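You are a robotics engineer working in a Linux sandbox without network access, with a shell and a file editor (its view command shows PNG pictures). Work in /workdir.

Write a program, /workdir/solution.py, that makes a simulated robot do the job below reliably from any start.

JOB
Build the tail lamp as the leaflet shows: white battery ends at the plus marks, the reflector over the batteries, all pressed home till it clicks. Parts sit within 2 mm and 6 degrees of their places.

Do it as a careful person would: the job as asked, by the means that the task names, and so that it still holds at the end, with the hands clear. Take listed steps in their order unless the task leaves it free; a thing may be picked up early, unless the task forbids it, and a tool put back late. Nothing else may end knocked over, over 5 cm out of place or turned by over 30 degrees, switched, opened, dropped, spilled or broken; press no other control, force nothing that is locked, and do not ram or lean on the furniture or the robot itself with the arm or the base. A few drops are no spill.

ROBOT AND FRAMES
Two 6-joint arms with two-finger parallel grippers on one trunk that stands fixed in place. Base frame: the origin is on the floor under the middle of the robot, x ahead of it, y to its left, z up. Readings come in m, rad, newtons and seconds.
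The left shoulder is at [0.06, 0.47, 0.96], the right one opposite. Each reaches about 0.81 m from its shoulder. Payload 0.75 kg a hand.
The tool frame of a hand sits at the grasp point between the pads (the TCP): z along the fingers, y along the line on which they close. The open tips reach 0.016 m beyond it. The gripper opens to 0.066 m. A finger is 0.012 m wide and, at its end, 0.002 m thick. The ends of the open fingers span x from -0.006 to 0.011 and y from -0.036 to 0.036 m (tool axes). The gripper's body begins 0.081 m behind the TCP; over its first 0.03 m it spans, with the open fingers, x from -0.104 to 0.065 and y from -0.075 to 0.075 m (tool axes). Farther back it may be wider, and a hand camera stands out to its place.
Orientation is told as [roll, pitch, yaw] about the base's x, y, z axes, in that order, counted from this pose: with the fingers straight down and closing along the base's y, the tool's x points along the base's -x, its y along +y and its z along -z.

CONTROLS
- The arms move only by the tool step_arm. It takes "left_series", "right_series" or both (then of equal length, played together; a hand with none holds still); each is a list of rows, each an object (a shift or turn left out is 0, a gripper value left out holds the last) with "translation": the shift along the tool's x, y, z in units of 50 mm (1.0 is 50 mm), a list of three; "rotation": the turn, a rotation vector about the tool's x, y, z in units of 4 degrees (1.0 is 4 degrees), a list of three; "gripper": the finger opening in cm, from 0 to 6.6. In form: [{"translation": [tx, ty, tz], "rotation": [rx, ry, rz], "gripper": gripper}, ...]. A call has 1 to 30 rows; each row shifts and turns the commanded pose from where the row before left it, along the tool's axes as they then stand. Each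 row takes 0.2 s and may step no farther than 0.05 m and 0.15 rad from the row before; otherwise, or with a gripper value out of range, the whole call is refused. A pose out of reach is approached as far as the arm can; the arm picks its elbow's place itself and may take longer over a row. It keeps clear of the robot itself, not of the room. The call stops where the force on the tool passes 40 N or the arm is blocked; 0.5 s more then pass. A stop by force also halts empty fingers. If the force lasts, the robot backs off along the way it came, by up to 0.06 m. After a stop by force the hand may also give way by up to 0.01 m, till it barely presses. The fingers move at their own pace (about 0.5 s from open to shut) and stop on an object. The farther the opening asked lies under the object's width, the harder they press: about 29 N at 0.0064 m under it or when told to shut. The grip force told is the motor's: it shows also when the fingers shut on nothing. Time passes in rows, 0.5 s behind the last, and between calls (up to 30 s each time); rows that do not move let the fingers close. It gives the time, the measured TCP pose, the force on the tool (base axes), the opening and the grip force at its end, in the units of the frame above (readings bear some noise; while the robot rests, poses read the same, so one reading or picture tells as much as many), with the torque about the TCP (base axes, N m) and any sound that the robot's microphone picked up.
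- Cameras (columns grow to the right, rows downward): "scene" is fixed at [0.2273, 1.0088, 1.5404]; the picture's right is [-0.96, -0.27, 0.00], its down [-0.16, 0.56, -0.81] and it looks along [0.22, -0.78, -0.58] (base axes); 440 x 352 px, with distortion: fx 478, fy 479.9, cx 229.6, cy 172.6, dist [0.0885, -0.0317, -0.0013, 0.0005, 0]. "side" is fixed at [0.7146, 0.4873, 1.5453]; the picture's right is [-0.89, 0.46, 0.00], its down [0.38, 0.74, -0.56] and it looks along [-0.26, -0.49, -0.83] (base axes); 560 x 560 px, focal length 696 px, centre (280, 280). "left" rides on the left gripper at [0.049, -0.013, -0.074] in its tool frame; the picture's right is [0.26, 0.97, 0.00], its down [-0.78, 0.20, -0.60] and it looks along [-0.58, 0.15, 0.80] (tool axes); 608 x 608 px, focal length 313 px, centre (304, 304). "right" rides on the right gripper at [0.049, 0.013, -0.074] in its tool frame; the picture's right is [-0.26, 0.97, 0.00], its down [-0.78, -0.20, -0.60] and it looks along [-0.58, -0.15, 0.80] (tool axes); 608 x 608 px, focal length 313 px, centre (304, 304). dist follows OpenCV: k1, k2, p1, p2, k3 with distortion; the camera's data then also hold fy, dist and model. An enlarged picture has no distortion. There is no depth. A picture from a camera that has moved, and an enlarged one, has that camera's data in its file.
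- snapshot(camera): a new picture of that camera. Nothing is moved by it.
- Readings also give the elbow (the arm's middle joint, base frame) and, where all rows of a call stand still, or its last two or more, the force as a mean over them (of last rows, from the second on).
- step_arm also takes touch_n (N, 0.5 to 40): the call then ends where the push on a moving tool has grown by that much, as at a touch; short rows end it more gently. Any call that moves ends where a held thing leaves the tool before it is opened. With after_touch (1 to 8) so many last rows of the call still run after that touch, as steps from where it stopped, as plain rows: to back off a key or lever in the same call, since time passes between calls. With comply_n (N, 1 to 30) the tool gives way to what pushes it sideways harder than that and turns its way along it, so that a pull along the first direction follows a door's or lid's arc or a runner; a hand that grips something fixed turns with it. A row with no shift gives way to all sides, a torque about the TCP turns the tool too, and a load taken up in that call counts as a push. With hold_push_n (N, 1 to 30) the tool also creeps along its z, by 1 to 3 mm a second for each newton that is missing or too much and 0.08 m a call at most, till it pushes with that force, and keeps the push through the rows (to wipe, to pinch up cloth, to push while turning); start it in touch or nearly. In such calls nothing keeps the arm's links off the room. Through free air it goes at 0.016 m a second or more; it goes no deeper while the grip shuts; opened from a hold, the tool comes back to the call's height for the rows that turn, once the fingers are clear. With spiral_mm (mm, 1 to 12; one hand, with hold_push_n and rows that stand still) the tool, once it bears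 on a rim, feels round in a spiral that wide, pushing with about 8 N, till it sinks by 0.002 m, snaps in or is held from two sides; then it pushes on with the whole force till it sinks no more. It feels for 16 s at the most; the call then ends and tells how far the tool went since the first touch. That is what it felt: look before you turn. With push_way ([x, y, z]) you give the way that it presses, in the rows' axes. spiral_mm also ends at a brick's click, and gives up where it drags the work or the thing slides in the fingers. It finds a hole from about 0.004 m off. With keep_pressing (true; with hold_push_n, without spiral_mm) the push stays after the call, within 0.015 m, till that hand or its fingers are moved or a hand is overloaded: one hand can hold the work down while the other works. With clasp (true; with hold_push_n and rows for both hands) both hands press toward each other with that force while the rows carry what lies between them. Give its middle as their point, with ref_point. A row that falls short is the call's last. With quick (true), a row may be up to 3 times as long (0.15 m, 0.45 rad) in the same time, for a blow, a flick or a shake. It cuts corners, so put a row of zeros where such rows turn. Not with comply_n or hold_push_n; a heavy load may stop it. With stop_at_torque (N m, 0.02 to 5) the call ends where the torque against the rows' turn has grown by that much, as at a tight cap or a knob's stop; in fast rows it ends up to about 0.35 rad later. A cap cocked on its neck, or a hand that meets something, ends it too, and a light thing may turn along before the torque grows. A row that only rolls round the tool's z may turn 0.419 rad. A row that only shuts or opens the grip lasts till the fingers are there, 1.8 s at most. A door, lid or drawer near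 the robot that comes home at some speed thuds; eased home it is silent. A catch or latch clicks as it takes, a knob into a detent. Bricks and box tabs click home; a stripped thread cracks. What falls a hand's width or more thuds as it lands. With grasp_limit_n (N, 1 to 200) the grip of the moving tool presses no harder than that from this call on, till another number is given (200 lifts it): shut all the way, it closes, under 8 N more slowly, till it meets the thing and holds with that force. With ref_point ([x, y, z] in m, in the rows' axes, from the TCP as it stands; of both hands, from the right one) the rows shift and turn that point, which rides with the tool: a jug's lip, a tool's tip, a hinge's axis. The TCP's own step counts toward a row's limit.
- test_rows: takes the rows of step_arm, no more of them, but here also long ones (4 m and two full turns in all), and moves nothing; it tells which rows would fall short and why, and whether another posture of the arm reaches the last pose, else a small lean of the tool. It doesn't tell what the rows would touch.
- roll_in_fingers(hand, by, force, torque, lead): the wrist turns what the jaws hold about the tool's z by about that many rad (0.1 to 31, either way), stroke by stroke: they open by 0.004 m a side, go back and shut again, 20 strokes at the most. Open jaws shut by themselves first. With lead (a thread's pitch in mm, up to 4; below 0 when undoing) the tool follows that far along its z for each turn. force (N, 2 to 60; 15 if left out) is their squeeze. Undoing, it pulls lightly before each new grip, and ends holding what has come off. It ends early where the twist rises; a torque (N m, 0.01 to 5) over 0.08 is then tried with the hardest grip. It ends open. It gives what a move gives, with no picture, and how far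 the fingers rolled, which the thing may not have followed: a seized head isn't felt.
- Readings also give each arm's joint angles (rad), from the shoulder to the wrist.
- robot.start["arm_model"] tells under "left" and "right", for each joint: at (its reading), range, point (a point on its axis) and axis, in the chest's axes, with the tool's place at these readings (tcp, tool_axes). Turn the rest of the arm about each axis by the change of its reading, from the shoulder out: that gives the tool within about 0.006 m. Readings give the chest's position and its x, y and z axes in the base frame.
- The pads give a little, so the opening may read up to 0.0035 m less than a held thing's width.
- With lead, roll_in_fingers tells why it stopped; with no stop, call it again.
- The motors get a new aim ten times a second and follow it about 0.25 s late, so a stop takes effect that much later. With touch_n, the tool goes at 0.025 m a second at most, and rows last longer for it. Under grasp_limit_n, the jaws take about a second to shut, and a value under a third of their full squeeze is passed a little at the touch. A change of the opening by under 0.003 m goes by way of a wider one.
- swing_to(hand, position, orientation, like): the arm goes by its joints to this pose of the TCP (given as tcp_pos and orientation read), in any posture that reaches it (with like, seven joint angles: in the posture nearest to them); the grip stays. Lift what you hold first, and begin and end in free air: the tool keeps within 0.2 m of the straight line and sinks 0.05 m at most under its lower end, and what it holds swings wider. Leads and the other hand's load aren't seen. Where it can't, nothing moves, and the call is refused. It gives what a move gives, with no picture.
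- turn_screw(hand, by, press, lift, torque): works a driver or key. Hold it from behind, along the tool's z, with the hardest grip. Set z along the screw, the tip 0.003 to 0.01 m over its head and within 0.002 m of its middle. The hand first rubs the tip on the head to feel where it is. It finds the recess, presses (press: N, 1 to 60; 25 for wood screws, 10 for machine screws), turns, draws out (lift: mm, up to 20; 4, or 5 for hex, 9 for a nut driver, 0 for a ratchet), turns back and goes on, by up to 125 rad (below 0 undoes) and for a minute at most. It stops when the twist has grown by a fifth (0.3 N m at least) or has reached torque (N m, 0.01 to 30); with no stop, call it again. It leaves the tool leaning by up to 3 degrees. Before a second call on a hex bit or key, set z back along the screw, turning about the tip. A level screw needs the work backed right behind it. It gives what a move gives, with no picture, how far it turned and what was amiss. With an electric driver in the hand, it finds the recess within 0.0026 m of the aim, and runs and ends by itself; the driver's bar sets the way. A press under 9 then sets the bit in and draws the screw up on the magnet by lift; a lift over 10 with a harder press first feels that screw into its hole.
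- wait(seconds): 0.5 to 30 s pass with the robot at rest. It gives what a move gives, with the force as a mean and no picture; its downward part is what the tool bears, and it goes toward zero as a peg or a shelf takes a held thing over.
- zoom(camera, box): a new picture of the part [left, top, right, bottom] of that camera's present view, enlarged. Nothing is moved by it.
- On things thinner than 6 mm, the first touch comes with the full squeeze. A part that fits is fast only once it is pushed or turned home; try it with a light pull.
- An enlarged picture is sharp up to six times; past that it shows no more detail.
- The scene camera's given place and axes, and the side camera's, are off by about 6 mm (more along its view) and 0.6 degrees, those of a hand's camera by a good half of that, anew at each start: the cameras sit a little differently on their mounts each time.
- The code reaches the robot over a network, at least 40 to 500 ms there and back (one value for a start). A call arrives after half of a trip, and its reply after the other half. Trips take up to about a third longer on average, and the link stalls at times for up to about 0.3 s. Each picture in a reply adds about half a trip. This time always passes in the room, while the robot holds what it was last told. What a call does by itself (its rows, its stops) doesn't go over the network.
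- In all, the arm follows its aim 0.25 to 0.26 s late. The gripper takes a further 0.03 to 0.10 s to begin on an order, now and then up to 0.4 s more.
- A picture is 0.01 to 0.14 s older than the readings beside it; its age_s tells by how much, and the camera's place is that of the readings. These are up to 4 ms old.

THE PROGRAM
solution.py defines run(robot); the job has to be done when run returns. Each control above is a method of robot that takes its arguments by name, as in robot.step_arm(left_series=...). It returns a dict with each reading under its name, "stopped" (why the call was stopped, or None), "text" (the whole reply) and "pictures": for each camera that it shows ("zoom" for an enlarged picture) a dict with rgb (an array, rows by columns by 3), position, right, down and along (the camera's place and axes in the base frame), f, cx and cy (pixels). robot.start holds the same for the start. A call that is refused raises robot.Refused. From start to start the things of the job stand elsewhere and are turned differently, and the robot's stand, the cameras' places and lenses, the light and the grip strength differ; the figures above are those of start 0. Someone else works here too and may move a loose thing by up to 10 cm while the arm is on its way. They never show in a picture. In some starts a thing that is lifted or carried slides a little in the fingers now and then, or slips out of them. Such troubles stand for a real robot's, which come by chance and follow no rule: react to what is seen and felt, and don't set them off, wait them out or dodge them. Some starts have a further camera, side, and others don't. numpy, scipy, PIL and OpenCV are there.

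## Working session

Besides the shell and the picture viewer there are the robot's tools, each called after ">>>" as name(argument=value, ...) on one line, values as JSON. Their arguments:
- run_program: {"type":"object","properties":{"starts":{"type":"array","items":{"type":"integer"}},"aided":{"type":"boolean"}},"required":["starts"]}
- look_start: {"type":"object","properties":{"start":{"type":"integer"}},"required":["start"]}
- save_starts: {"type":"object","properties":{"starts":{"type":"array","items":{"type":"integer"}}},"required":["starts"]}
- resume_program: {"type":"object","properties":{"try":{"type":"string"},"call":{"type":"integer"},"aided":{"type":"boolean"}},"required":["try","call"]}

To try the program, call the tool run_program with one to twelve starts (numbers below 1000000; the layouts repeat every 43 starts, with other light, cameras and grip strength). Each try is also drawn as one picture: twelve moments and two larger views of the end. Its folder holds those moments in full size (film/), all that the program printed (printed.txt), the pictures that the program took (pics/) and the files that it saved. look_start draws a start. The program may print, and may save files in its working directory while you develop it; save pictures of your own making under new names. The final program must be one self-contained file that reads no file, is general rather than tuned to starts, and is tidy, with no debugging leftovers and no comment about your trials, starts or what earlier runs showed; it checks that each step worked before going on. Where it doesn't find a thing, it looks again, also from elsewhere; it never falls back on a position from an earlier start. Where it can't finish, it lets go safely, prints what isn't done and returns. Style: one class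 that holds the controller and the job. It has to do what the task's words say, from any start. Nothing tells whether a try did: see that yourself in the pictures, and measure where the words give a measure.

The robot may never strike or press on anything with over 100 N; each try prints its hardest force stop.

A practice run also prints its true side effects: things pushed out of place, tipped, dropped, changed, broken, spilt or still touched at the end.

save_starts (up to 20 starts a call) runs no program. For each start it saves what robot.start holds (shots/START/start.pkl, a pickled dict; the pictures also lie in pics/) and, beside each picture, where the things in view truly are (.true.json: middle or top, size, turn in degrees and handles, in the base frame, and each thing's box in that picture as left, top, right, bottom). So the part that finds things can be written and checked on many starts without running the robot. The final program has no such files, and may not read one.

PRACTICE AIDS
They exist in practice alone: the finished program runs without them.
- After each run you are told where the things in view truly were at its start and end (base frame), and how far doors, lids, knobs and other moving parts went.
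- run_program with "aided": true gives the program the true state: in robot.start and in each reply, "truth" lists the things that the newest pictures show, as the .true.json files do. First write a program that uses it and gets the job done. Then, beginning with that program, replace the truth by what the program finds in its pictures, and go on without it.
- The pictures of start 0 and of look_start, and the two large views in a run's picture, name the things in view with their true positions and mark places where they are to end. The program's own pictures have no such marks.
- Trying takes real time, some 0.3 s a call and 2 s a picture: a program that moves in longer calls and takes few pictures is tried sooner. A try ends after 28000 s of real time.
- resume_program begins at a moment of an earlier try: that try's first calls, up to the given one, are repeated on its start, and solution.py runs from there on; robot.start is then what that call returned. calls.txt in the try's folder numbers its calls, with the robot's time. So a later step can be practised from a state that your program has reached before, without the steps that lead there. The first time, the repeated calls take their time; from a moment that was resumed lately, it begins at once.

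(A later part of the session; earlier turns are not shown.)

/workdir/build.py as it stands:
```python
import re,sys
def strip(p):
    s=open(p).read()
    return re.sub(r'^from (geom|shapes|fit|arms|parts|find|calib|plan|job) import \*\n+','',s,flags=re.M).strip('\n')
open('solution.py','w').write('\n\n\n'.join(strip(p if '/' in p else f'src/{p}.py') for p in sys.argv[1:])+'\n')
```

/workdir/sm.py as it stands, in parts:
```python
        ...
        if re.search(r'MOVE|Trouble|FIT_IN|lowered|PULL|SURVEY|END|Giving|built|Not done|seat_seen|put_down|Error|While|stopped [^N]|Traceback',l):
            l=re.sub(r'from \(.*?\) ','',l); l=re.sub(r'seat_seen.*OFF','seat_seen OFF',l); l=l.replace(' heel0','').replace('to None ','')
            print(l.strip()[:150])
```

```bash
cd /workdir; for s in 13 17 19 3 9 14; do echo "== $s"; grep -E "TRIAL|LIE|RESULT|lowered|shove|pinch|heard|seat_seen" runs/023_start$s/printed.txt | awk '/TRIAL/{f=1} f' | sed -E 's/np.float64\((-?[0-9]+\.[0-9])[0-9]*\)/\1/g; s/seat_seen.*OFF/seat_seen/; s/ +/ /g; s/ F \[.*//; s/\([0-9]+ -?[0-9]+ [0-9.]+ -?[0-9]+°\)//' | cut -c1-130 | head -42; done
```

```text
== 13
 298 TRIAL seal L dz [-1.8 -1. ] way -1 nod dir [0.8 0.6] x0 yaw0 lean16 heel0 w58
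 301 lowered [3. 0.2 5.4]
 304 LIE seal laid [ 0.2 -1.8 3.7 6.4 0. -0.3] tip [ 0.6 -1.1 11.6] 0.57 0.36 
 306 shove ((0, 7.0), (0, -10.9), (0, -4.9)) tip moved [-1.3 -6.2 2.9]
 307 LIE seal swept [ 0.2 -0.2 2.8 5.9 0.4 -0.1] tip [ 1. -1.8 9.2] 0.40 0.39 
 309 shove ((0, -9.4), (0, 8.5), (0, 2.5)) tip moved [-1.2 1.1 2.9]
 310 LIE seal swept [-0.5 -3.2 -1.7 6.7 -0.1 0.1] tip [ 0.4 -5.6 7.8] 0.40 0.40 
 310 RESULT seal L down True steps 2
 313 seat_seen [ 0. -0.4 0.4 -0.1 0. -0.1]
 328 TRIAL lens Q dz [ 0.9 -1. ] way 1 nod dir [-0.5 0.9] x0 yaw180 lean16 heel0 w58
 333 lowered [-3. -0.2 3.7]
 336 LIE lens laid [-2.9 -0.2 1.8 0.5 -2. 0.1] tip [-3.4 -1.6 26.8] 0.62 0.23 
 337 shove ((-4.1, -1.7), (0.8, -7.7), (-4.1, 2.2), (2.8, 10.2), (-0.1, 4.2)) tip moved [-0.9 3.4 0.2]
 338 LIE lens swept [-0.2 -0. 1.6 0.3 -1.9 0. ] tip [-4. 0.5 27. ] 0.61 0.19 
 339 pinch 57.8 3.8
 340 shove ((7.0, 0),) tip moved [ 5.4 -2.8 0.7]
 342 LIE lens drawnL [-0.6 0.5 1.4 0.3 -0.1 0.1] tip [-4.3 0.9 28.1] 0.62 0.25 
 342 RESULT lens Q down True steps 2
 347 TRIAL lens F dz [ 1. -1.1] way 1 nod dir [-0.5 0.8] x0 yaw180 lean16 heel0 w58
 350 lowered [-3. 0.6 3.6]
 353 LIE lens laid [-2.6 0.7 2.2 0.3 -1.3 0.3] tip [-6.8 0.3 30.8] 0.62 0.21 
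 354 shove ((0, -8.7), (0, 9.2), (0, 3.2)) tip moved [-1. 2.7 0.2]
 355 LIE lens swept [-0. 1. 1.4 0.4 -0.1 0.2] tip [-6.4 0.4 31.1] 0.63 0.26 
 355 RESULT lens F down True steps 1
 360 TRIAL lens L dz [ 0.9 -1. ] way 1 nod dir [-0.5 0.8] x0 yaw180 lean16 heel0 w58
 363 lowered [-3.1 2.3 3.1]
 366 LIE lens laid [-2.9 2.4 3.3 -3.5 -1.8 0.2] tip [-9.4 2.6 33.4] 0.60 0.27 
 367 shove ((0, 10.2), (0, -7.7), (0, -1.7)) tip moved [-0.6 -4.5 2.3]
 368 LIE lens swept [-3.2 3.5 3.4 -4.2 -1.8 0.3] tip [-9.6 -6.5 35.7] 0.61 0.27 
 369 shove ((0, 2.7), (0, 20.7), (0, 14.7)) tip moved [-0.3 13.8 -0.2]
 370 LIE lens swept [-2.9 3.4 3.1 -3.9 -1.7 0.3] tip [-9.4 3.8 35.6] 0.58 0.27 
 371 shove ((0, -7.7), (0, 10.2), (0, 4.2)) tip moved [-1.2 2.8 1.5]
 372 LIE lens swept [-3.2 3.4 3.3 -3.9 -1.7 0.2] tip [-10.2 4.1 37.1] 0.58 0.29 
 373 shove ((0, 10.0), (0, -7.9), (0, -1.9)) tip moved [-0.9 -3.7 0. ]
 374 LIE lens swept [-3.2 3.5 3.4 -4. -1.7 0.2] tip [-11.6 -4.2 37.1] 0.62 0.29 
 375 shove ((0, 18.5), (0, 0.5), (0, 6.5)) tip moved [-0.5 4.3 1.3]
 376 LIE lens swept [-3.1 3.4 3.3 -4. -1.7 0.3] tip [-11.7 -4. 38.5] 0.62 0.32 
 377 shove ((0, 18.2), (0, 0.2), (0, 6.2)) tip moved [-0.5 3.9 3.2]
 378 LIE lens swept [-3.2 3.4 3.3 -4. -1.7 0.3] tip [-12.1 -3.3 41.6] 0.63 0.31 
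 378 RESULT lens L down False steps 5
== 17
 225 TRIAL seal F dz [-0.1 -0.2] way 1 nod dir [-0.4 -0.9] x0 yaw180 lean-0 heel0 w58
 231 lowered [-2.8 -0.5 6.8]
 234 LIE seal laid [-2. -0.2 4.6 -2.2 -3.2 0. ] tip [-2.9 0.1 11. ] 0.49 0.47 
 236 shove ((0, 10.1), (0, -7.8), (0, -1.8)) tip moved [-1. -2.6 0.3]
 237 LIE seal swept [-2.1 -0.3 4.6 -2.5 -3.2 -0.1] tip [-5.2 0.5 7.3] 0.48 0.48 
 238 shove ((0, -9.9), (0, 8.0), (0, 2.0)) tip moved [0.5 2.7 0.4]
 239 LIE seal swept [-2.5 0.4 5.4 -3.4 -2.5 0.2] tip [-4.2 -1.5 7.7] 0.49 0.45 
 240 shove ((0, -7.2), (0, 10.7), (0, 4.7)) tip moved [-0.8 4.2 0.4]
 241 LIE seal swept [-3.1 0. 5.2 -3.4 -3. -0.2] tip [-4.7 -3. 8.1] 0.51 0.47 
 243 shove ((0, -6.4), (0, 11.5), (0, 5.5)) tip moved [-0.3 6.1 0.8]
 244 LIE seal swept [-3.5 0.2 4.6 -1.7 -3. -0.1] tip [-3. -2.8 8.4] 0.52 0.47 
 246 shove ((0, -6.6), (0, 11.3), (0, 5.3)) tip moved [-0.4 6.1 0.8]
 247 LIE seal swept [-4.1 0.3 4.9 -1.8 -2.8 0.1] tip [-1.7 -1.3 8.2] 0.50 0.47 
 249 shove ((0, 10.6), (0, -7.3), (0, -1.3)) tip moved [ 0.4 -0.9 1.1]
 250 LIE seal swept [-4.4 2.6 -1.1 -3.6 -2.6 0. ] tip [-2. 0.9 7.3] 0.48 0.45 
 250 RESULT seal F down True steps 5
 253 seat_seen None
 258 seat_seen None
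 268 TRIAL seal L dz [0. 0.1] way 1 nod dir [-0.4 -0.9] x0 yaw180 lean-0 heel0 w58
 271 lowered [-1.1 0.4 6.6]
 274 LIE seal laid [-1.2 0.2 4.1 0.2 -2.8 0.3] tip [ 0.6 1.4 10.5] 0.49 0.47 
 276 shove ((0, -8.2), (0, 9.7), (0, 3.7)) tip moved [0.1 4.9 0.1]
 277 LIE seal swept [-1.5 0.3 4.9 -1.6 -2.8 0.1] tip [ 0.9 -0.3 6.5] 0.50 0.46 
 278 shove ((0, 9.5), (0, -8.4), (0, -2.4)) tip moved [ 0.1 -2.3 0. ]
 279 LIE seal swept [-1.7 -0.5 4.4 -1.7 -3.3 -0. ] tip [0.8 1.5 6.6] 0.48 0.49 
 280 shove ((0, 6.9), (0, -11.0), (0, -5.0)) tip moved [-0.4 -5. 0. ]
 281 LIE seal swept [ 2.6 2.6 -0.3 -5.9 -2.7 -0.2] tip [0.1 1.1 6.8] 0.46 0.42 
 282 shove ((0, 10.6), (0, -7.3), (0, -1.3)) tip moved [ 0.5 -2.7 0.1]
 283 LIE seal swept [-2.7 2.5 -1.1 -4.7 -2.8 -0.1] tip [ 0.3 -0. 7. ] 0.46 0.42 
 284 shove ((0, 11.7), (0, -6.2), (0, -0.2)) tip moved [-0.5 -1.6 0.1]
 285 LIE seal swept [ 2.5 2.5 -0.5 -5.8 -2.6 -0.1] tip [-0.1 0.5 6.8] 0.45 0.41 
 286 shove ((0, 11.2), (0, -6.7), (0, -0.7)) tip moved [-0.4 -1.9 0.4]
 287 LIE seal swept [ 2.5 2.5 -0.5 -6. -2.6 -0.1] tip [-1.1 0.2 7.4] 0.45 0.40 
 287 RESULT seal L down False steps 5
 292 TRIAL seal Q dz [0.2 0.5] way 1 nod dir [-0.5 -0.9] x0 yaw180 lean-0 heel0 w58
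 296 lowered [-3.6 0.7 5. ]
 299 LIE seal laid [-3.2 1.5 5.2 -3.7 -2.8 0.4] tip [-4.1 2.7 14.1] 0.59 0.42 
 301 shove ((-0.4, -0.3), (4.5, -6.3), (-0.4, 3.6), (6.5, 11.6), (3.5, 5.6)) tip moved [ 2.9 5.1 -0.2]
 302 LIE seal swept [-5.5 -0.5 4.5 -1.5 -3.1 0. ] tip [-5.9 -2.5 5. ] 0.53 0.46 
 303 shove ((-3.3, 4.8), (1.6, 10.8), (-3.3, 0.8), (3.6, -7.1), (0.6, -1.1)) tip moved [ 1.7 -1.4 0.5]
 304 LIE seal swept [-5.1 -0.6 4.5 -1.6 -3.2 -0. ] tip [-6.3 1.2 5.6] 0.53 0.50 
 305 shove ((-2.6, 1.0), (2.3, 7.0), (-2.6, -2.9), (4.3, -10.9), (1.3, -4.9)) tip moved [ 2.4 -5. 0.7]
== 19
 236 TRIAL seal Q dz [-0. 0.2] way 1 nod dir [ 0. -1.] x0 yaw180 lean-0 heel0 w58
 240 lowered [-0.6 -0.2 6.6]
 243 LIE seal laid [ 0.4 0.6 5. -8.9 0.1 0.1] tip [0.4 0.7 8.3] 0.37 0.49 
 245 shove ((-5.2, -2.1), (-0.2, -8.1), (-5.2, 1.8), (1.7, 9.8), (-1.2, 3.8)) tip moved [-1.6 3.2 0.7]
 246 LIE seal swept [ -0.1 3.4 1. -17.4 -0.1 0. ] tip [-2.1 4.8 8. ] 0.43 0.43 
 247 shove ((-1.9, -3.7), (3.0, -9.7), (-1.9, 0.2), (5.0, 8.2), (2.0, 2.2)) tip moved [3. 1.8 0.2]
 248 LIE seal swept [ -0.2 2.1 -5.1 -14.5 0.2 -0. ] tip [-0.8 3.1 8.4] 0.50 0.44 
 248 RESULT seal Q down True steps 2
 251 seat_seen [ 0.2 -0.4 0.1 0. 0.1 0.2]
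 289 TRIAL lens F dz [-0.1 -2.3] way 1 nod dir [-0.5 -0.9] x18 yaw0 lean24 heel0 w58
 293 lowered [-2.8 -0.5 3.8]
 296 LIE lens laid [-2.4 0.6 2.3 0.2 -1. -0.9] tip [14.7 0.2 29.3] 0.61 0.29 
 297 shove ((0, -8.9), (0, 9.0), (0, 3.0)) tip moved [-0.3 3.6 -0.7]
 298 LIE lens swept [-2.6 1.4 2.3 0.1 -1. -0.3] tip [15.8 -0.3 28.5] 0.60 0.32 
 299 pinch 57.7 28.6
 300 shove ((7.0, 0),) tip moved [ 6.2 -0. 0. ]
 302 LIE lens drawnF [ 0.7 1.1 1.2 0.2 0.2 -0.6] tip [20.6 0.6 28.7] 0.61 0.23 
 302 RESULT lens F down True steps 2
 307 TRIAL lens L dz [-0.1 -2.2] way 1 nod dir [-0.5 -0.9] x18 yaw0 lean24 heel0 w58
 311 lowered [-2.3 -1.2 3.8]
 314 LIE lens laid [-2.5 -0.7 3.4 3.9 -1.5 0. ] tip [18.4 -0.2 31.2] 0.62 0.31 
 315 shove ((0, 7.1), (0, -10.8), (0, -4.8)) tip moved [ 0.2 -6.2 1.2]
 316 LIE lens swept [-2.8 0.3 1.6 0.2 -1.6 -0.3] tip [18.4 1.2 32.6] 0.62 0.34 
 317 pinch 57.9 3.5
 318 shove ((7.0, 0),) tip moved [ 3.7 -0.5 0.1]
 320 LIE lens drawnL [ 0.6 1.1 1.2 0.2 0.2 -0.4] tip [26.7 1.2 32.6] 0.62 0.32 
 320 RESULT lens L down True steps 2
 325 TRIAL lens Q dz [-0. -2.6] way 1 nod dir [-0.4 -0.9] x18 yaw0 lean24 heel0 w58
 329 lowered [-1.6 -1.4 3.5]
 332 LIE lens laid [-1.7 -1. 3.3 2.7 -1. -0.2] tip [24.5 -0.5 35.3] 0.62 0.39 
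 333 shove ((-12.5, 1.2), (-7.5, 7.2), (-12.5, -2.7), (-5.5, -10.7), (-8.5, -4.7)) tip moved [-7. -5.4 1.8]
 334 LIE lens swept [-1.2 -2.1 3.4 3.9 -1.5 -1.4] tip [17.1 -2.2 37. ] 0.62 0.31 
 335 shove ((-4.8, -5.1), (0.1, -11.1), (-4.8, -1.1), (2.1, 6.8), (-0.8, 0.8)) tip moved [ 0.3 2.4 -0.7]
 336 LIE lens swept [-1. -2.1 3.4 3.8 -1.5 -1.6] tip [17.1 5.3 36.5] 0.60 0.25 
 337 shove ((-4.5, -12.5), (0.4, -18.5), (-4.5, -8.5), (2.4, -0.5), (-0.5, -6.5)) tip moved [ 1.1 -5.8 1.8]
 338 LIE lens swept [-0.9 -2.1 3.4 3.7 -1.5 -1.8] tip [18. 4.5 38.3] 0.60 0.23 
 339 shove ((-5.3, -6.0), (-0.3, -0.0), (-5.3, -10.0), (1.6, -18.0), (-1.3, -12.0)) tip moved [ -0.7 -12.4 4.9]
 340 LIE lens swept [-0.9 -2.1 3.5 3.7 -1.4 -1.8] tip [17.7 -1.9 43. ] 0.59 0.24 
 341 shove ((-5.3, 0.1), (-0.3, 6.1), (-5.3, -3.8), (1.6, -11.8), (-1.3, -5.8)) tip moved [-0.5 -5.9 2.6]
 342 LIE lens swept [-1. -2.2 3.4 3.6 -1.4 -1.8] tip [17.4 -6.7 45.6] 0.61 0.27 
 343 shove ((-5.3, 4.6), (-0.3, 10.6), (-5.3, 0.6), (1.6, -7.3), (-1.3, -1.3)) tip moved [-0.3 -1.5 1. ]
 344 LIE lens swept [-1. -2.2 3.4 3.6 -1.4 -1.8] tip [16.9 -8. 46.7] 0.61 0.27 
== 3
 237 TRIAL seal Q dz [-0.6 0.5] way 1 nod dir [ 0.7 -0.8] x0 yaw0 lean8 heel0 w58
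 244 lowered [-3.6 2.4 7.9]
 247 LIE seal laid [-3.2 2. 6.6 -4.1 -2.6 -0.1] tip [-3.9 2. 11.6] 0.53 0.39 
 249 shove ((-4.7, -2.4), (0.2, -8.4), (-4.7, 1.5), (2.2, 9.5), (-0.7, 3.5)) tip moved [-2. 4.1 0.5]
 250 LIE seal swept [-2.7 0.5 3.8 -0.2 -2.8 0.1] tip [-5.1 0.1 9.1] 0.48 0.42 
 252 pinch 57.6 2.7
 253 shove ((7.0, 0),) tip moved [ 2.9 -1.4 -0.2]
 255 LIE seal drawnL [-2.3 0.3 3.9 -0. -2.7 -0. ] tip [-2.5 1.3 8.3] 0.52 0.40 
 257 pinch 57.8 4.2
 258 shove ((7.0, 0),) tip moved [ 5.3 -0.8 0.1]
 260 LIE seal drawnL [ 0.6 0.3 0.7 -0.2 0.2 -0. ] tip [ 3.7 -0.1 7.5] 0.46 0.42 
 260 RESULT seal Q down True steps 3
 263 seat_seen [ 0.5 0.1 0.3 -0.1 0. 0.1]
 279 TRIAL lens F dz [-0. 0.] way 1 nod dir [0.1 1. ] x0 yaw0 lean-0 heel0 w58
 283 lowered [-2.8 1.2 3.8]
 286 LIE lens laid [-2.7 2.1 3.1 -3.8 -1.5 0.1] tip [-4.2 1.8 26.8] 0.59 0.61 
 287 shove ((0, -7.5), (0, 10.4), (0, 4.4)) tip moved [2. 5.2 0.2]
 288 LIE lens swept [-2.6 1.1 1.8 -0.3 -1.1 -0.3] tip [-2.9 -1.6 27.2] 0.59 0.60 
 289 pinch 57.4 31.2
 290 shove ((7.0, 0),) tip moved [7.5 0.9 0.3]
 292 LIE lens drawnF [-0.5 -0.5 1. -0.1 0.1 0.1] tip [ 0.1 -0.2 27.9] 0.61 0.58 
 292 RESULT lens F down True steps 2
 297 TRIAL lens L dz [0. 0.6] way 1 nod dir [0.1 1. ] x0 yaw0 lean-0 heel0 w58
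 300 lowered [-2.3 1.4 3.6]
 303 LIE lens laid [-2.2 1.4 3. -2.6 -1. 0.4] tip [-1.9 0.8 30.8] 0.61 0.60 
 304 shove ((0, -7.4), (0, 10.5), (0, 4.5)) tip moved [1.2 3.7 1.3]
 305 LIE lens swept [-0.6 0.2 1.1 -0.1 0.2 -0.1] tip [-0. -3.2 32.2] 0.62 0.55 
 305 RESULT lens L down True steps 1
 [call 306 heard snap stopped None ]
 340 lowered [0.2 0.7 1.6]
 [call 341 heard snap stopped None ]
== 9
 232 TRIAL seal F dz [-0.1 -0.1] way 1 nod dir [0.4 0.9] x0 yaw0 lean-0 heel0 w58
 235 lowered [-2. -0.5 6.7]
 238 LIE seal laid [-1.9 -0.3 4.6 2.5 -2.7 -0.3] tip [-3. -0.7 8.2] 0.49 0.38 
 240 shove ((0, 8.4), (0, -9.5), (0, -3.5)) tip moved [-0.7 -3.6 0.9]
 241 LIE seal swept [-2.2 -0.5 4.7 2.1 -2.9 -0.1] tip [-2.7 2. 7.1] 0.51 0.39 
 242 shove ((0, 6.6), (0, -11.3), (0, -5.3)) tip moved [-0.4 -5.9 1.1]
 243 LIE seal swept [-2.6 -0.5 5. 3. -2.9 -0. ] tip [-3.8 0.9 8.4] 0.50 0.42 
 245 shove ((0, -9.4), (0, 8.5), (0, 2.5)) tip moved [-0.1 1.2 1.7]
 246 LIE seal swept [-2.8 -0.4 5. 3.3 -2.9 0.1] tip [-4.8 0.2 10.3] 0.50 0.39 
 248 shove ((0, -9.4), (0, 8.5), (0, 2.5)) tip moved [-2. 2.5 1.4]
 249 LIE seal swept [-3.1 0.1 6.3 6.7 -2.8 0.4] tip [-5.6 0. 8.5] 0.48 0.41 
 251 shove ((0, 9.2), (0, -8.7), (0, -2.7)) tip moved [-0.8 -3.6 1. ]
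 252 LIE seal swept [-3.3 -0.4 6.2 6. -3.1 0.1] tip [-6.7 2.4 6.4] 0.49 0.38 
 253 shove ((0, -11.3), (0, 6.6), (0, 0.6)) tip moved [-2.3 0.2 1.9]
 254 LIE seal swept [-7.1 0.2 4.9 4.2 -3.5 0.2] tip [-8.2 -1.2 8.7] 0.45 0.39 
 254 RESULT seal F down False steps 5
 259 TRIAL seal L dz [-0.1 -0.2] way 1 nod dir [0.4 0.9] x0 yaw0 lean-0 heel0 w58
 262 lowered [-2.8 -0.5 6.7]
 265 LIE seal laid [-0.2 -0.1 4. 1.1 -2.5 0. ] tip [-0.1 0.3 11.2] 0.46 0.27 
 267 shove ((0, 8.3), (0, -9.6), (0, -3.6)) tip moved [-2. -3.9 1.4]
 268 LIE seal swept [-7.3 -0.3 4.4 0.8 -2.4 -0.4] tip [-9.7 0.8 10.3] 0.47 0.38 
 270 pinch 57.7 4.1
 271 shove ((7.0, 0),) tip moved [ 3.3 -0.4 1.3]
 273 LIE seal drawnL [-0.1 -0.8 -0.4 8.8 -0.8 0.1] tip [3. 2.7 7.4] 0.39 0.22 
 274 shove ((0, 5.1), (0, -12.8), (0, -6.8)) tip moved [-2.9 -9.2 2.7]
 275 LIE seal swept [-6. -3.4 -1.2 7.5 -0.2 0.3] tip [-6.2 -2.4 10. ] 0.45 0.32 
 275 RESULT seal L down True steps 3
 278 seat_seen [-0.1 -0.4 0.3 0. 0. 0. ]
 292 TRIAL lens Q dz [ 2.5 -0.3] way 1 nod dir [-1. 0.1] x-18 yaw180 lean16 heel0 w58
 296 lowered [-1.2 -0.4 4.6]
 299 LIE lens laid [-1.5 -0.5 2.2 0.5 -1.3 0.4] tip [-17.9 -0.6 27.3] 0.51 0.28 
 300 shove ((-6.1, -3.2), (-1.1, -9.2), (-6.1, 0.7), (0.8, 8.7), (-2.1, 2.7)) tip moved [-1.3 3.1 -0.2]
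 301 LIE lens swept [ 0.2 -0.1 1.3 0.4 -0.2 0.5] tip [-21.8 0.3 27.1] 0.52 0.27 
 301 RESULT lens Q down True steps 1
 306 TRIAL lens F dz [ 2.5 -0.2] way 1 nod dir [-1. 0.1] x-18 yaw180 lean16 heel0 w58
 311 lowered [-3. -0.3 4.1]
 314 LIE lens laid [-2.5 -0.3 1.4 0.5 -1.9 0.2] tip [-22. -0.6 33.4] 0.52 0.26 
 315 shove ((0, 9.0), (0, -8.9), (0, -2.9)) tip moved [ 1. -3.2 1.1]
 316 LIE lens swept [-2.5 -0.3 1.4 0.3 -1.9 0.2] tip [-21.1 -3.7 34.3] 0.52 0.26 
 317 pinch 47.8 33.0
 318 shove ((7.0, 0),) tip moved [ 5.9 -0. 1.7]
 320 LIE lens drawnF [ 1.2 -0.1 1. 0.3 -0.2 0.4] tip [-15.6 -0.1 36.4] 0.55 0.30 
== 14
 217 TRIAL seal L dz [0.3 0. ] way 1 nod dir [1. 0.] x0 yaw0 lean-0 heel0 w58
 223 lowered [-2.3 0.8 6.4]
 226 LIE seal laid [-2. 0.9 6.6 -5.9 -2.7 0. ] tip [-3.1 0.5 10.5] 0.56 0.39 
 228 shove ((0, 8.4), (0, -9.5), (0, -3.5)) tip moved [-0.1 -2.6 -0.1]
 229 LIE seal swept [-2. -0.3 3.8 -0.5 -2.6 -0.1] tip [0. 0.6 6.6] 0.51 0.41 
 230 pinch 57.9 3.6
 231 shove ((7.0, 0),) tip moved [6. 0.3 0.5]
 233 LIE seal drawnL [ 0.4 0. 2.9 -1.7 0.8 -0.1] tip [5.4 0.1 6.8] 0.39 0.42 
 234 shove ((0, -9.1), (0, 8.8), (0, 2.8)) tip moved [1.4 4.5 0.2]
 235 LIE seal swept [ 0.4 0.5 3. -5.5 0.4 0.2] tip [6.7 0.5 7. ] 0.41 0.39 
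 236 shove ((0, -9.0), (0, 8.9), (0, 2.9)) tip moved [1. 3.9 0.1]
 237 LIE seal swept [-0.1 0.5 2.8 -5.9 0.7 0.1] tip [ 8.8 -0.6 6.8] 0.39 0.40 
 238 shove ((0, -7.9), (0, 10.0), (0, 4.0)) tip moved [1.3 5. 0.2]
 239 LIE seal swept [ 0.2 -2.7 -3.2 1.8 1.5 0.2] tip [10. -1.2 6.9] 0.40 0.38 
 239 RESULT seal L down True steps 5
 242 seat_seen [-0. 0.4 0.3 -0. 0.1 -0. ]
```

```bash
cd /workdir; ls; wc -l src/*.py exp/*.py; cat mk.sh; cat sm.py; cat exp/log.py
```

```text
Tall.pkl
Tb.pkl
Tb2.pkl
an1.py
an2.py
bias.py
build.py
dev.py
exp
fing.pkl
kerr.py
kin.py
lay.py
lst.py
m_base.py
m_base2.py
m_fing.py
m_fing2.py
m_fing3.py
m_fing4.py
m_parts.py
mk.sh
mont.py
pics
reach.py
rect.py
runs
shots
sm.py
solution.py
src
src_v1
src_v2
src_v3
src_v4
start0
sv.py
t1.py
t10.py
t11.py
t12.py
t13.py
t14.py
t2.py
t3.py
t4.py
t5.py
t6.py
t7.py
t8.py
t9.py
v
    83 src/arms.py
    65 src/calib.py
    84 src/find.py
   129 src/fit.py
    67 src/geom.py
   826 src/job.py
   124 src/parts.py
   119 src/plan.py
   102 src/shapes.py
    91 exp/common.py
    38 exp/e1.py
    28 exp/e2.py
    21 exp/e3.py
    32 exp/e4.py
    12 exp/e5.py
    37 exp/e6.py
    12 exp/e7.py
    10 exp/e8.py
    87 exp/log.py
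    70 exp/ring.py
  2037 total
#!/bin/bash
cd /workdir && python3 build.py geom shapes fit arms parts find calib plan job "$@" && python3 -c "import solution"
import sys,re
for f in sys.argv[1:]:
    print('==',f)
    for l in open(f'runs/{f}/printed.txt'):
        if re.search(r'MOVE|Trouble|FIT_IN|lowered|PULL|SURVEY|END|Giving|built|Not done|seat_seen|put_down|Error|While|stopped [^N]|Traceback',l):
            l=re.sub(r'from \(.*?\) ','',l); l=re.sub(r'seat_seen.*OFF','seat_seen OFF',l); l=l.replace(' heel0','').replace('to None ','')
            print(l.strip()[:150])
import pickle,time,traceback
np.set_printoptions(precision=1,suppress=True,linewidth=200)
SC=np.array([MM]*3+[DEG]*3)
NAMES={'lamp base':'base','red lens':'lens','white seal':'seal','circuit board':'circuit board','red reflector':'reflector','mirror block':'mirror block','green battery':'battery'}
D=SimpleNamespace(n=0,fits=[],clock=0,truth={},pic=0,save=True,limit=750,raw=[],b=None)
def draw(view,items,gam=0.65):
    im=np.ascontiguousarray((255*(view.rgb[...,::-1]/255.)**gam).astype('uint8'))
    cols=[(0,255,0),(255,0,255),(255,255,0),(0,255,255),(255,0,0)]
    for k,it in enumerate(items):
        rows,_=visible_edges(view,it[0],it[1],it[2])
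        for u in project(view,carry(it[1],rows[:,:3])):
            cv2.circle(im,(int(u[0]*16),int(u[1]*16)),9,cols[k%5],-1,cv2.LINE_AA,4)
    return im
class Counted:
    def __init__(s,robot): s.r=robot; s.start=robot.start; s.Refused=robot.Refused
    def __getattr__(s,k):
        f=getattr(s.r,k)
        def g(**a):
            D.n+=1
            if D.n>D.limit: raise SystemError('call limit')
            r=f(**a); D.clock=r.get('clock',D.clock); D.reply=r
            if r.get('truth'): D.truth=r['truth']
            if r.get('heard') or r.get('stopped'): print('      [call',D.n,'heard',r.get('heard'),'stopped',r.get('stopped'),']')
            return r
        return g
_best_fit=best_fit
def best_fit(view,form,guess,spread,covers=(),tries=1):
    f=_best_fit(view,form,guess,spread,covers,tries); D.fits.append((view,form,f,covers,guess)); return f
def P(T): return 'None' if T is None else '(%.0f %.0f %.1f %.0f°)'%(*(T[:3,3]*1000),yaw_of(T)/DEG)
def fits_text(tag,save=True):
    out=' '.join('%.2f/%d%s'%(f.score,f.count,twist(inv(g)@f.T)/SC) for v,form,f,c,g in D.fits)
    if D.fits and save and D.save:
        v=D.fits[-1][0]; best={}
        for vv,form,f,c,g in D.fits:
            if vv is v and (id(form) not in best or merit(f)>merit(best[id(form)][0])): best[id(form)]=(f,form,c)
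        cv2.imwrite(f'd{D.n:04d}_{tag}.jpg'.replace(' ','_'),draw(v,[(form,f.T,c) for f,form,c in best.values()]),[1,80])
    D.fits.clear(); return out
def hook(name,before=None,after=None):
    old=getattr(LampBuilder,name)
    def new(self,*a,**k):
        if before: before(self,*a,**k)
        r='raised'
        try:
            r=old(self,*a,**k); return r
        finally:
            if after: after(self,r,*a,**k)
    setattr(LampBuilder,name,new)
def say(*a): print(f'{D.n:4d}',*a)
def gtext(g): return 'x%.0f yaw%.0f lean%.0f heel%.0f w%.0f'%(g.point[0,3]/MM,yaw_of(g.tool)/DEG,np.degrees(np.arcsin(-g.tool[2,0])),np.degrees(np.arcsin(g.tool[2,1])),g.width/MM)
hook('find_fingertips',after=lambda b,r,arm,v:say(' eye',arm.name,fits_text('eye',False)))
hook('candidates',after=lambda b,r,arm,v,part,lenient:(lambda t:D.fits.clear() or (t and say('  cand',part.name,t,'|',' '.join('%s%.2f'%(P(c.pose),c.worth) for c in r if r!='raised'))))(' '.join('%.2f/%d'%(x[2].score,x[2].count) for x in D.fits)))
hook('survey',before=lambda b:setattr(D,'missing',[p for p in b.parts if p.pose is None]),after=lambda b,r:D.missing and say('SURVEY',' '.join(p.name+P(p.pose) for p in D.missing),'table %.1f'%(b.table/MM),'clock',D.clock))
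hook('next_move',after=lambda b,r:r!='raised' and r and say('MOVE',r[0].name,r[1].name,gtext(r[2]),'from',P(r[3]),'to',P(r[4]),'clock',D.clock))
hook('sight',after=lambda b,r,arm,part,far:say('  sight',part.name,'far' if far else 'near',r,fits_text('sight_'+part.name),P(part.pose)))
def _mh(b,r,arm,view=None):
    if view is None: say('  held',fits_text('held'),'width %.1f'%(arm.width/MM))
hook('measure_held',after=_mh)
def _cmp(b,r,arm,far=False):
    rel=twist(inv(b.lamp.pose@b.steps[0].seat)@b.tool(arm)@arm.held.grip)/SC if arm.held and b.lamp.pose is not None else None
    say('  cmp',fits_text('cmp'),'REL',rel)
hook('compare',after=_cmp)
def _home(b,r,arm,goal,point,tol,tries=10,joints=None):
    if D.n>D.n0: say('   home',r,D.n-D.n0,b.miss_of(arm,goal,point)[0]/SC,'q3 %.2f'%arm.q[2])
hook('home_in',before=lambda b,*a:setattr(D,'n0',D.n),after=_home)
hook('grip',after=lambda b,r,arm,o:say('   grip %.1f -> %.1f'%(o/MM,arm.width/MM)))
def _bd(b,r,arm,force,point):
    say('   bear',force,'z %.1f'%((b.tool(arm)@point)[2,3]/MM),np.array(D.reply[arm.name+'_force']))
hook('bear_down',after=_bd)
hook('lower_into_seat',after=lambda b,r,*a:say('  lowered',r))
hook('put_down',before=lambda b,arm,place:say(' put_down',P(place)))
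hook('seat_seen',after=lambda b,r,arm,part,step,h:say('  seat_seen',fits_text('seating'),'OFF',r if r is None or isinstance(r,str) else twist(inv(step.seat)@r)/SC))
hook('fit_in',after=lambda b,r,*a:say(' FIT_IN',r,'seated',b.seated is not None,'clock',D.clock))
hook('draw_nearer',before=lambda b,arm,part,pull,end:say('PULL',part.name,arm.name,gtext(pull),P(part.pose),P(end)))
def _rel(b,arm):
    return twist(inv(b.lamp.pose@b.steps[0].seat)@b.tool(arm)@arm.held.grip)/SC if arm.held and b.lamp.pose is not None and b.steps else None
def _fo(b,r,arm,path,opening=None,speed=25*MM,touching=False):
    if arm.held and b.steps and touching and speed<=3*MM and b.lamp.pose is not None and abs(_rel(b,arm)[0])<15: say('      rel',_rel(b,arm),'F',np.array(D.reply[arm.name+'_force']),'want',(path[-1]-D.q0)*1e3,'got',(arm.q-D.q0)*1e3)
    elif not arm.held and touching: say('      tip',carry(b.tool(arm),TIP)/MM,'F',np.array(D.reply[arm.name+'_force']))
hook('follow',before=lambda b,arm,*a,**k:setattr(D,'q0',arm.q.copy()),after=_fo)
hook('widen_ground',after=lambda b,r,l:say('GROUND',b.ground.min(0)/MM,b.ground.max(0)/MM))
hook('drive',before=lambda b,arm,*a,**k:setattr(D,'pre',(arm.aim.copy(),arm.q.copy())),after=lambda b,r,arm,aims,*a,**k:D.raw.append((D.n,arm.index,D.pre,np.array(aims),arm.q.copy(),arm.lag.copy(),D.reply[arm.name+'_force'],D.reply[arm.name+'_wrist_torque'])))
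def run(robot):
    b=D.b=LampBuilder(Counted(robot))
    try: b.build()
    except Exception: print(traceback.format_exc())
    say('END clock',D.clock)
    pickle.dump((robot.start['arm_model'],D.raw),open('raw.pkl','wb'))
```

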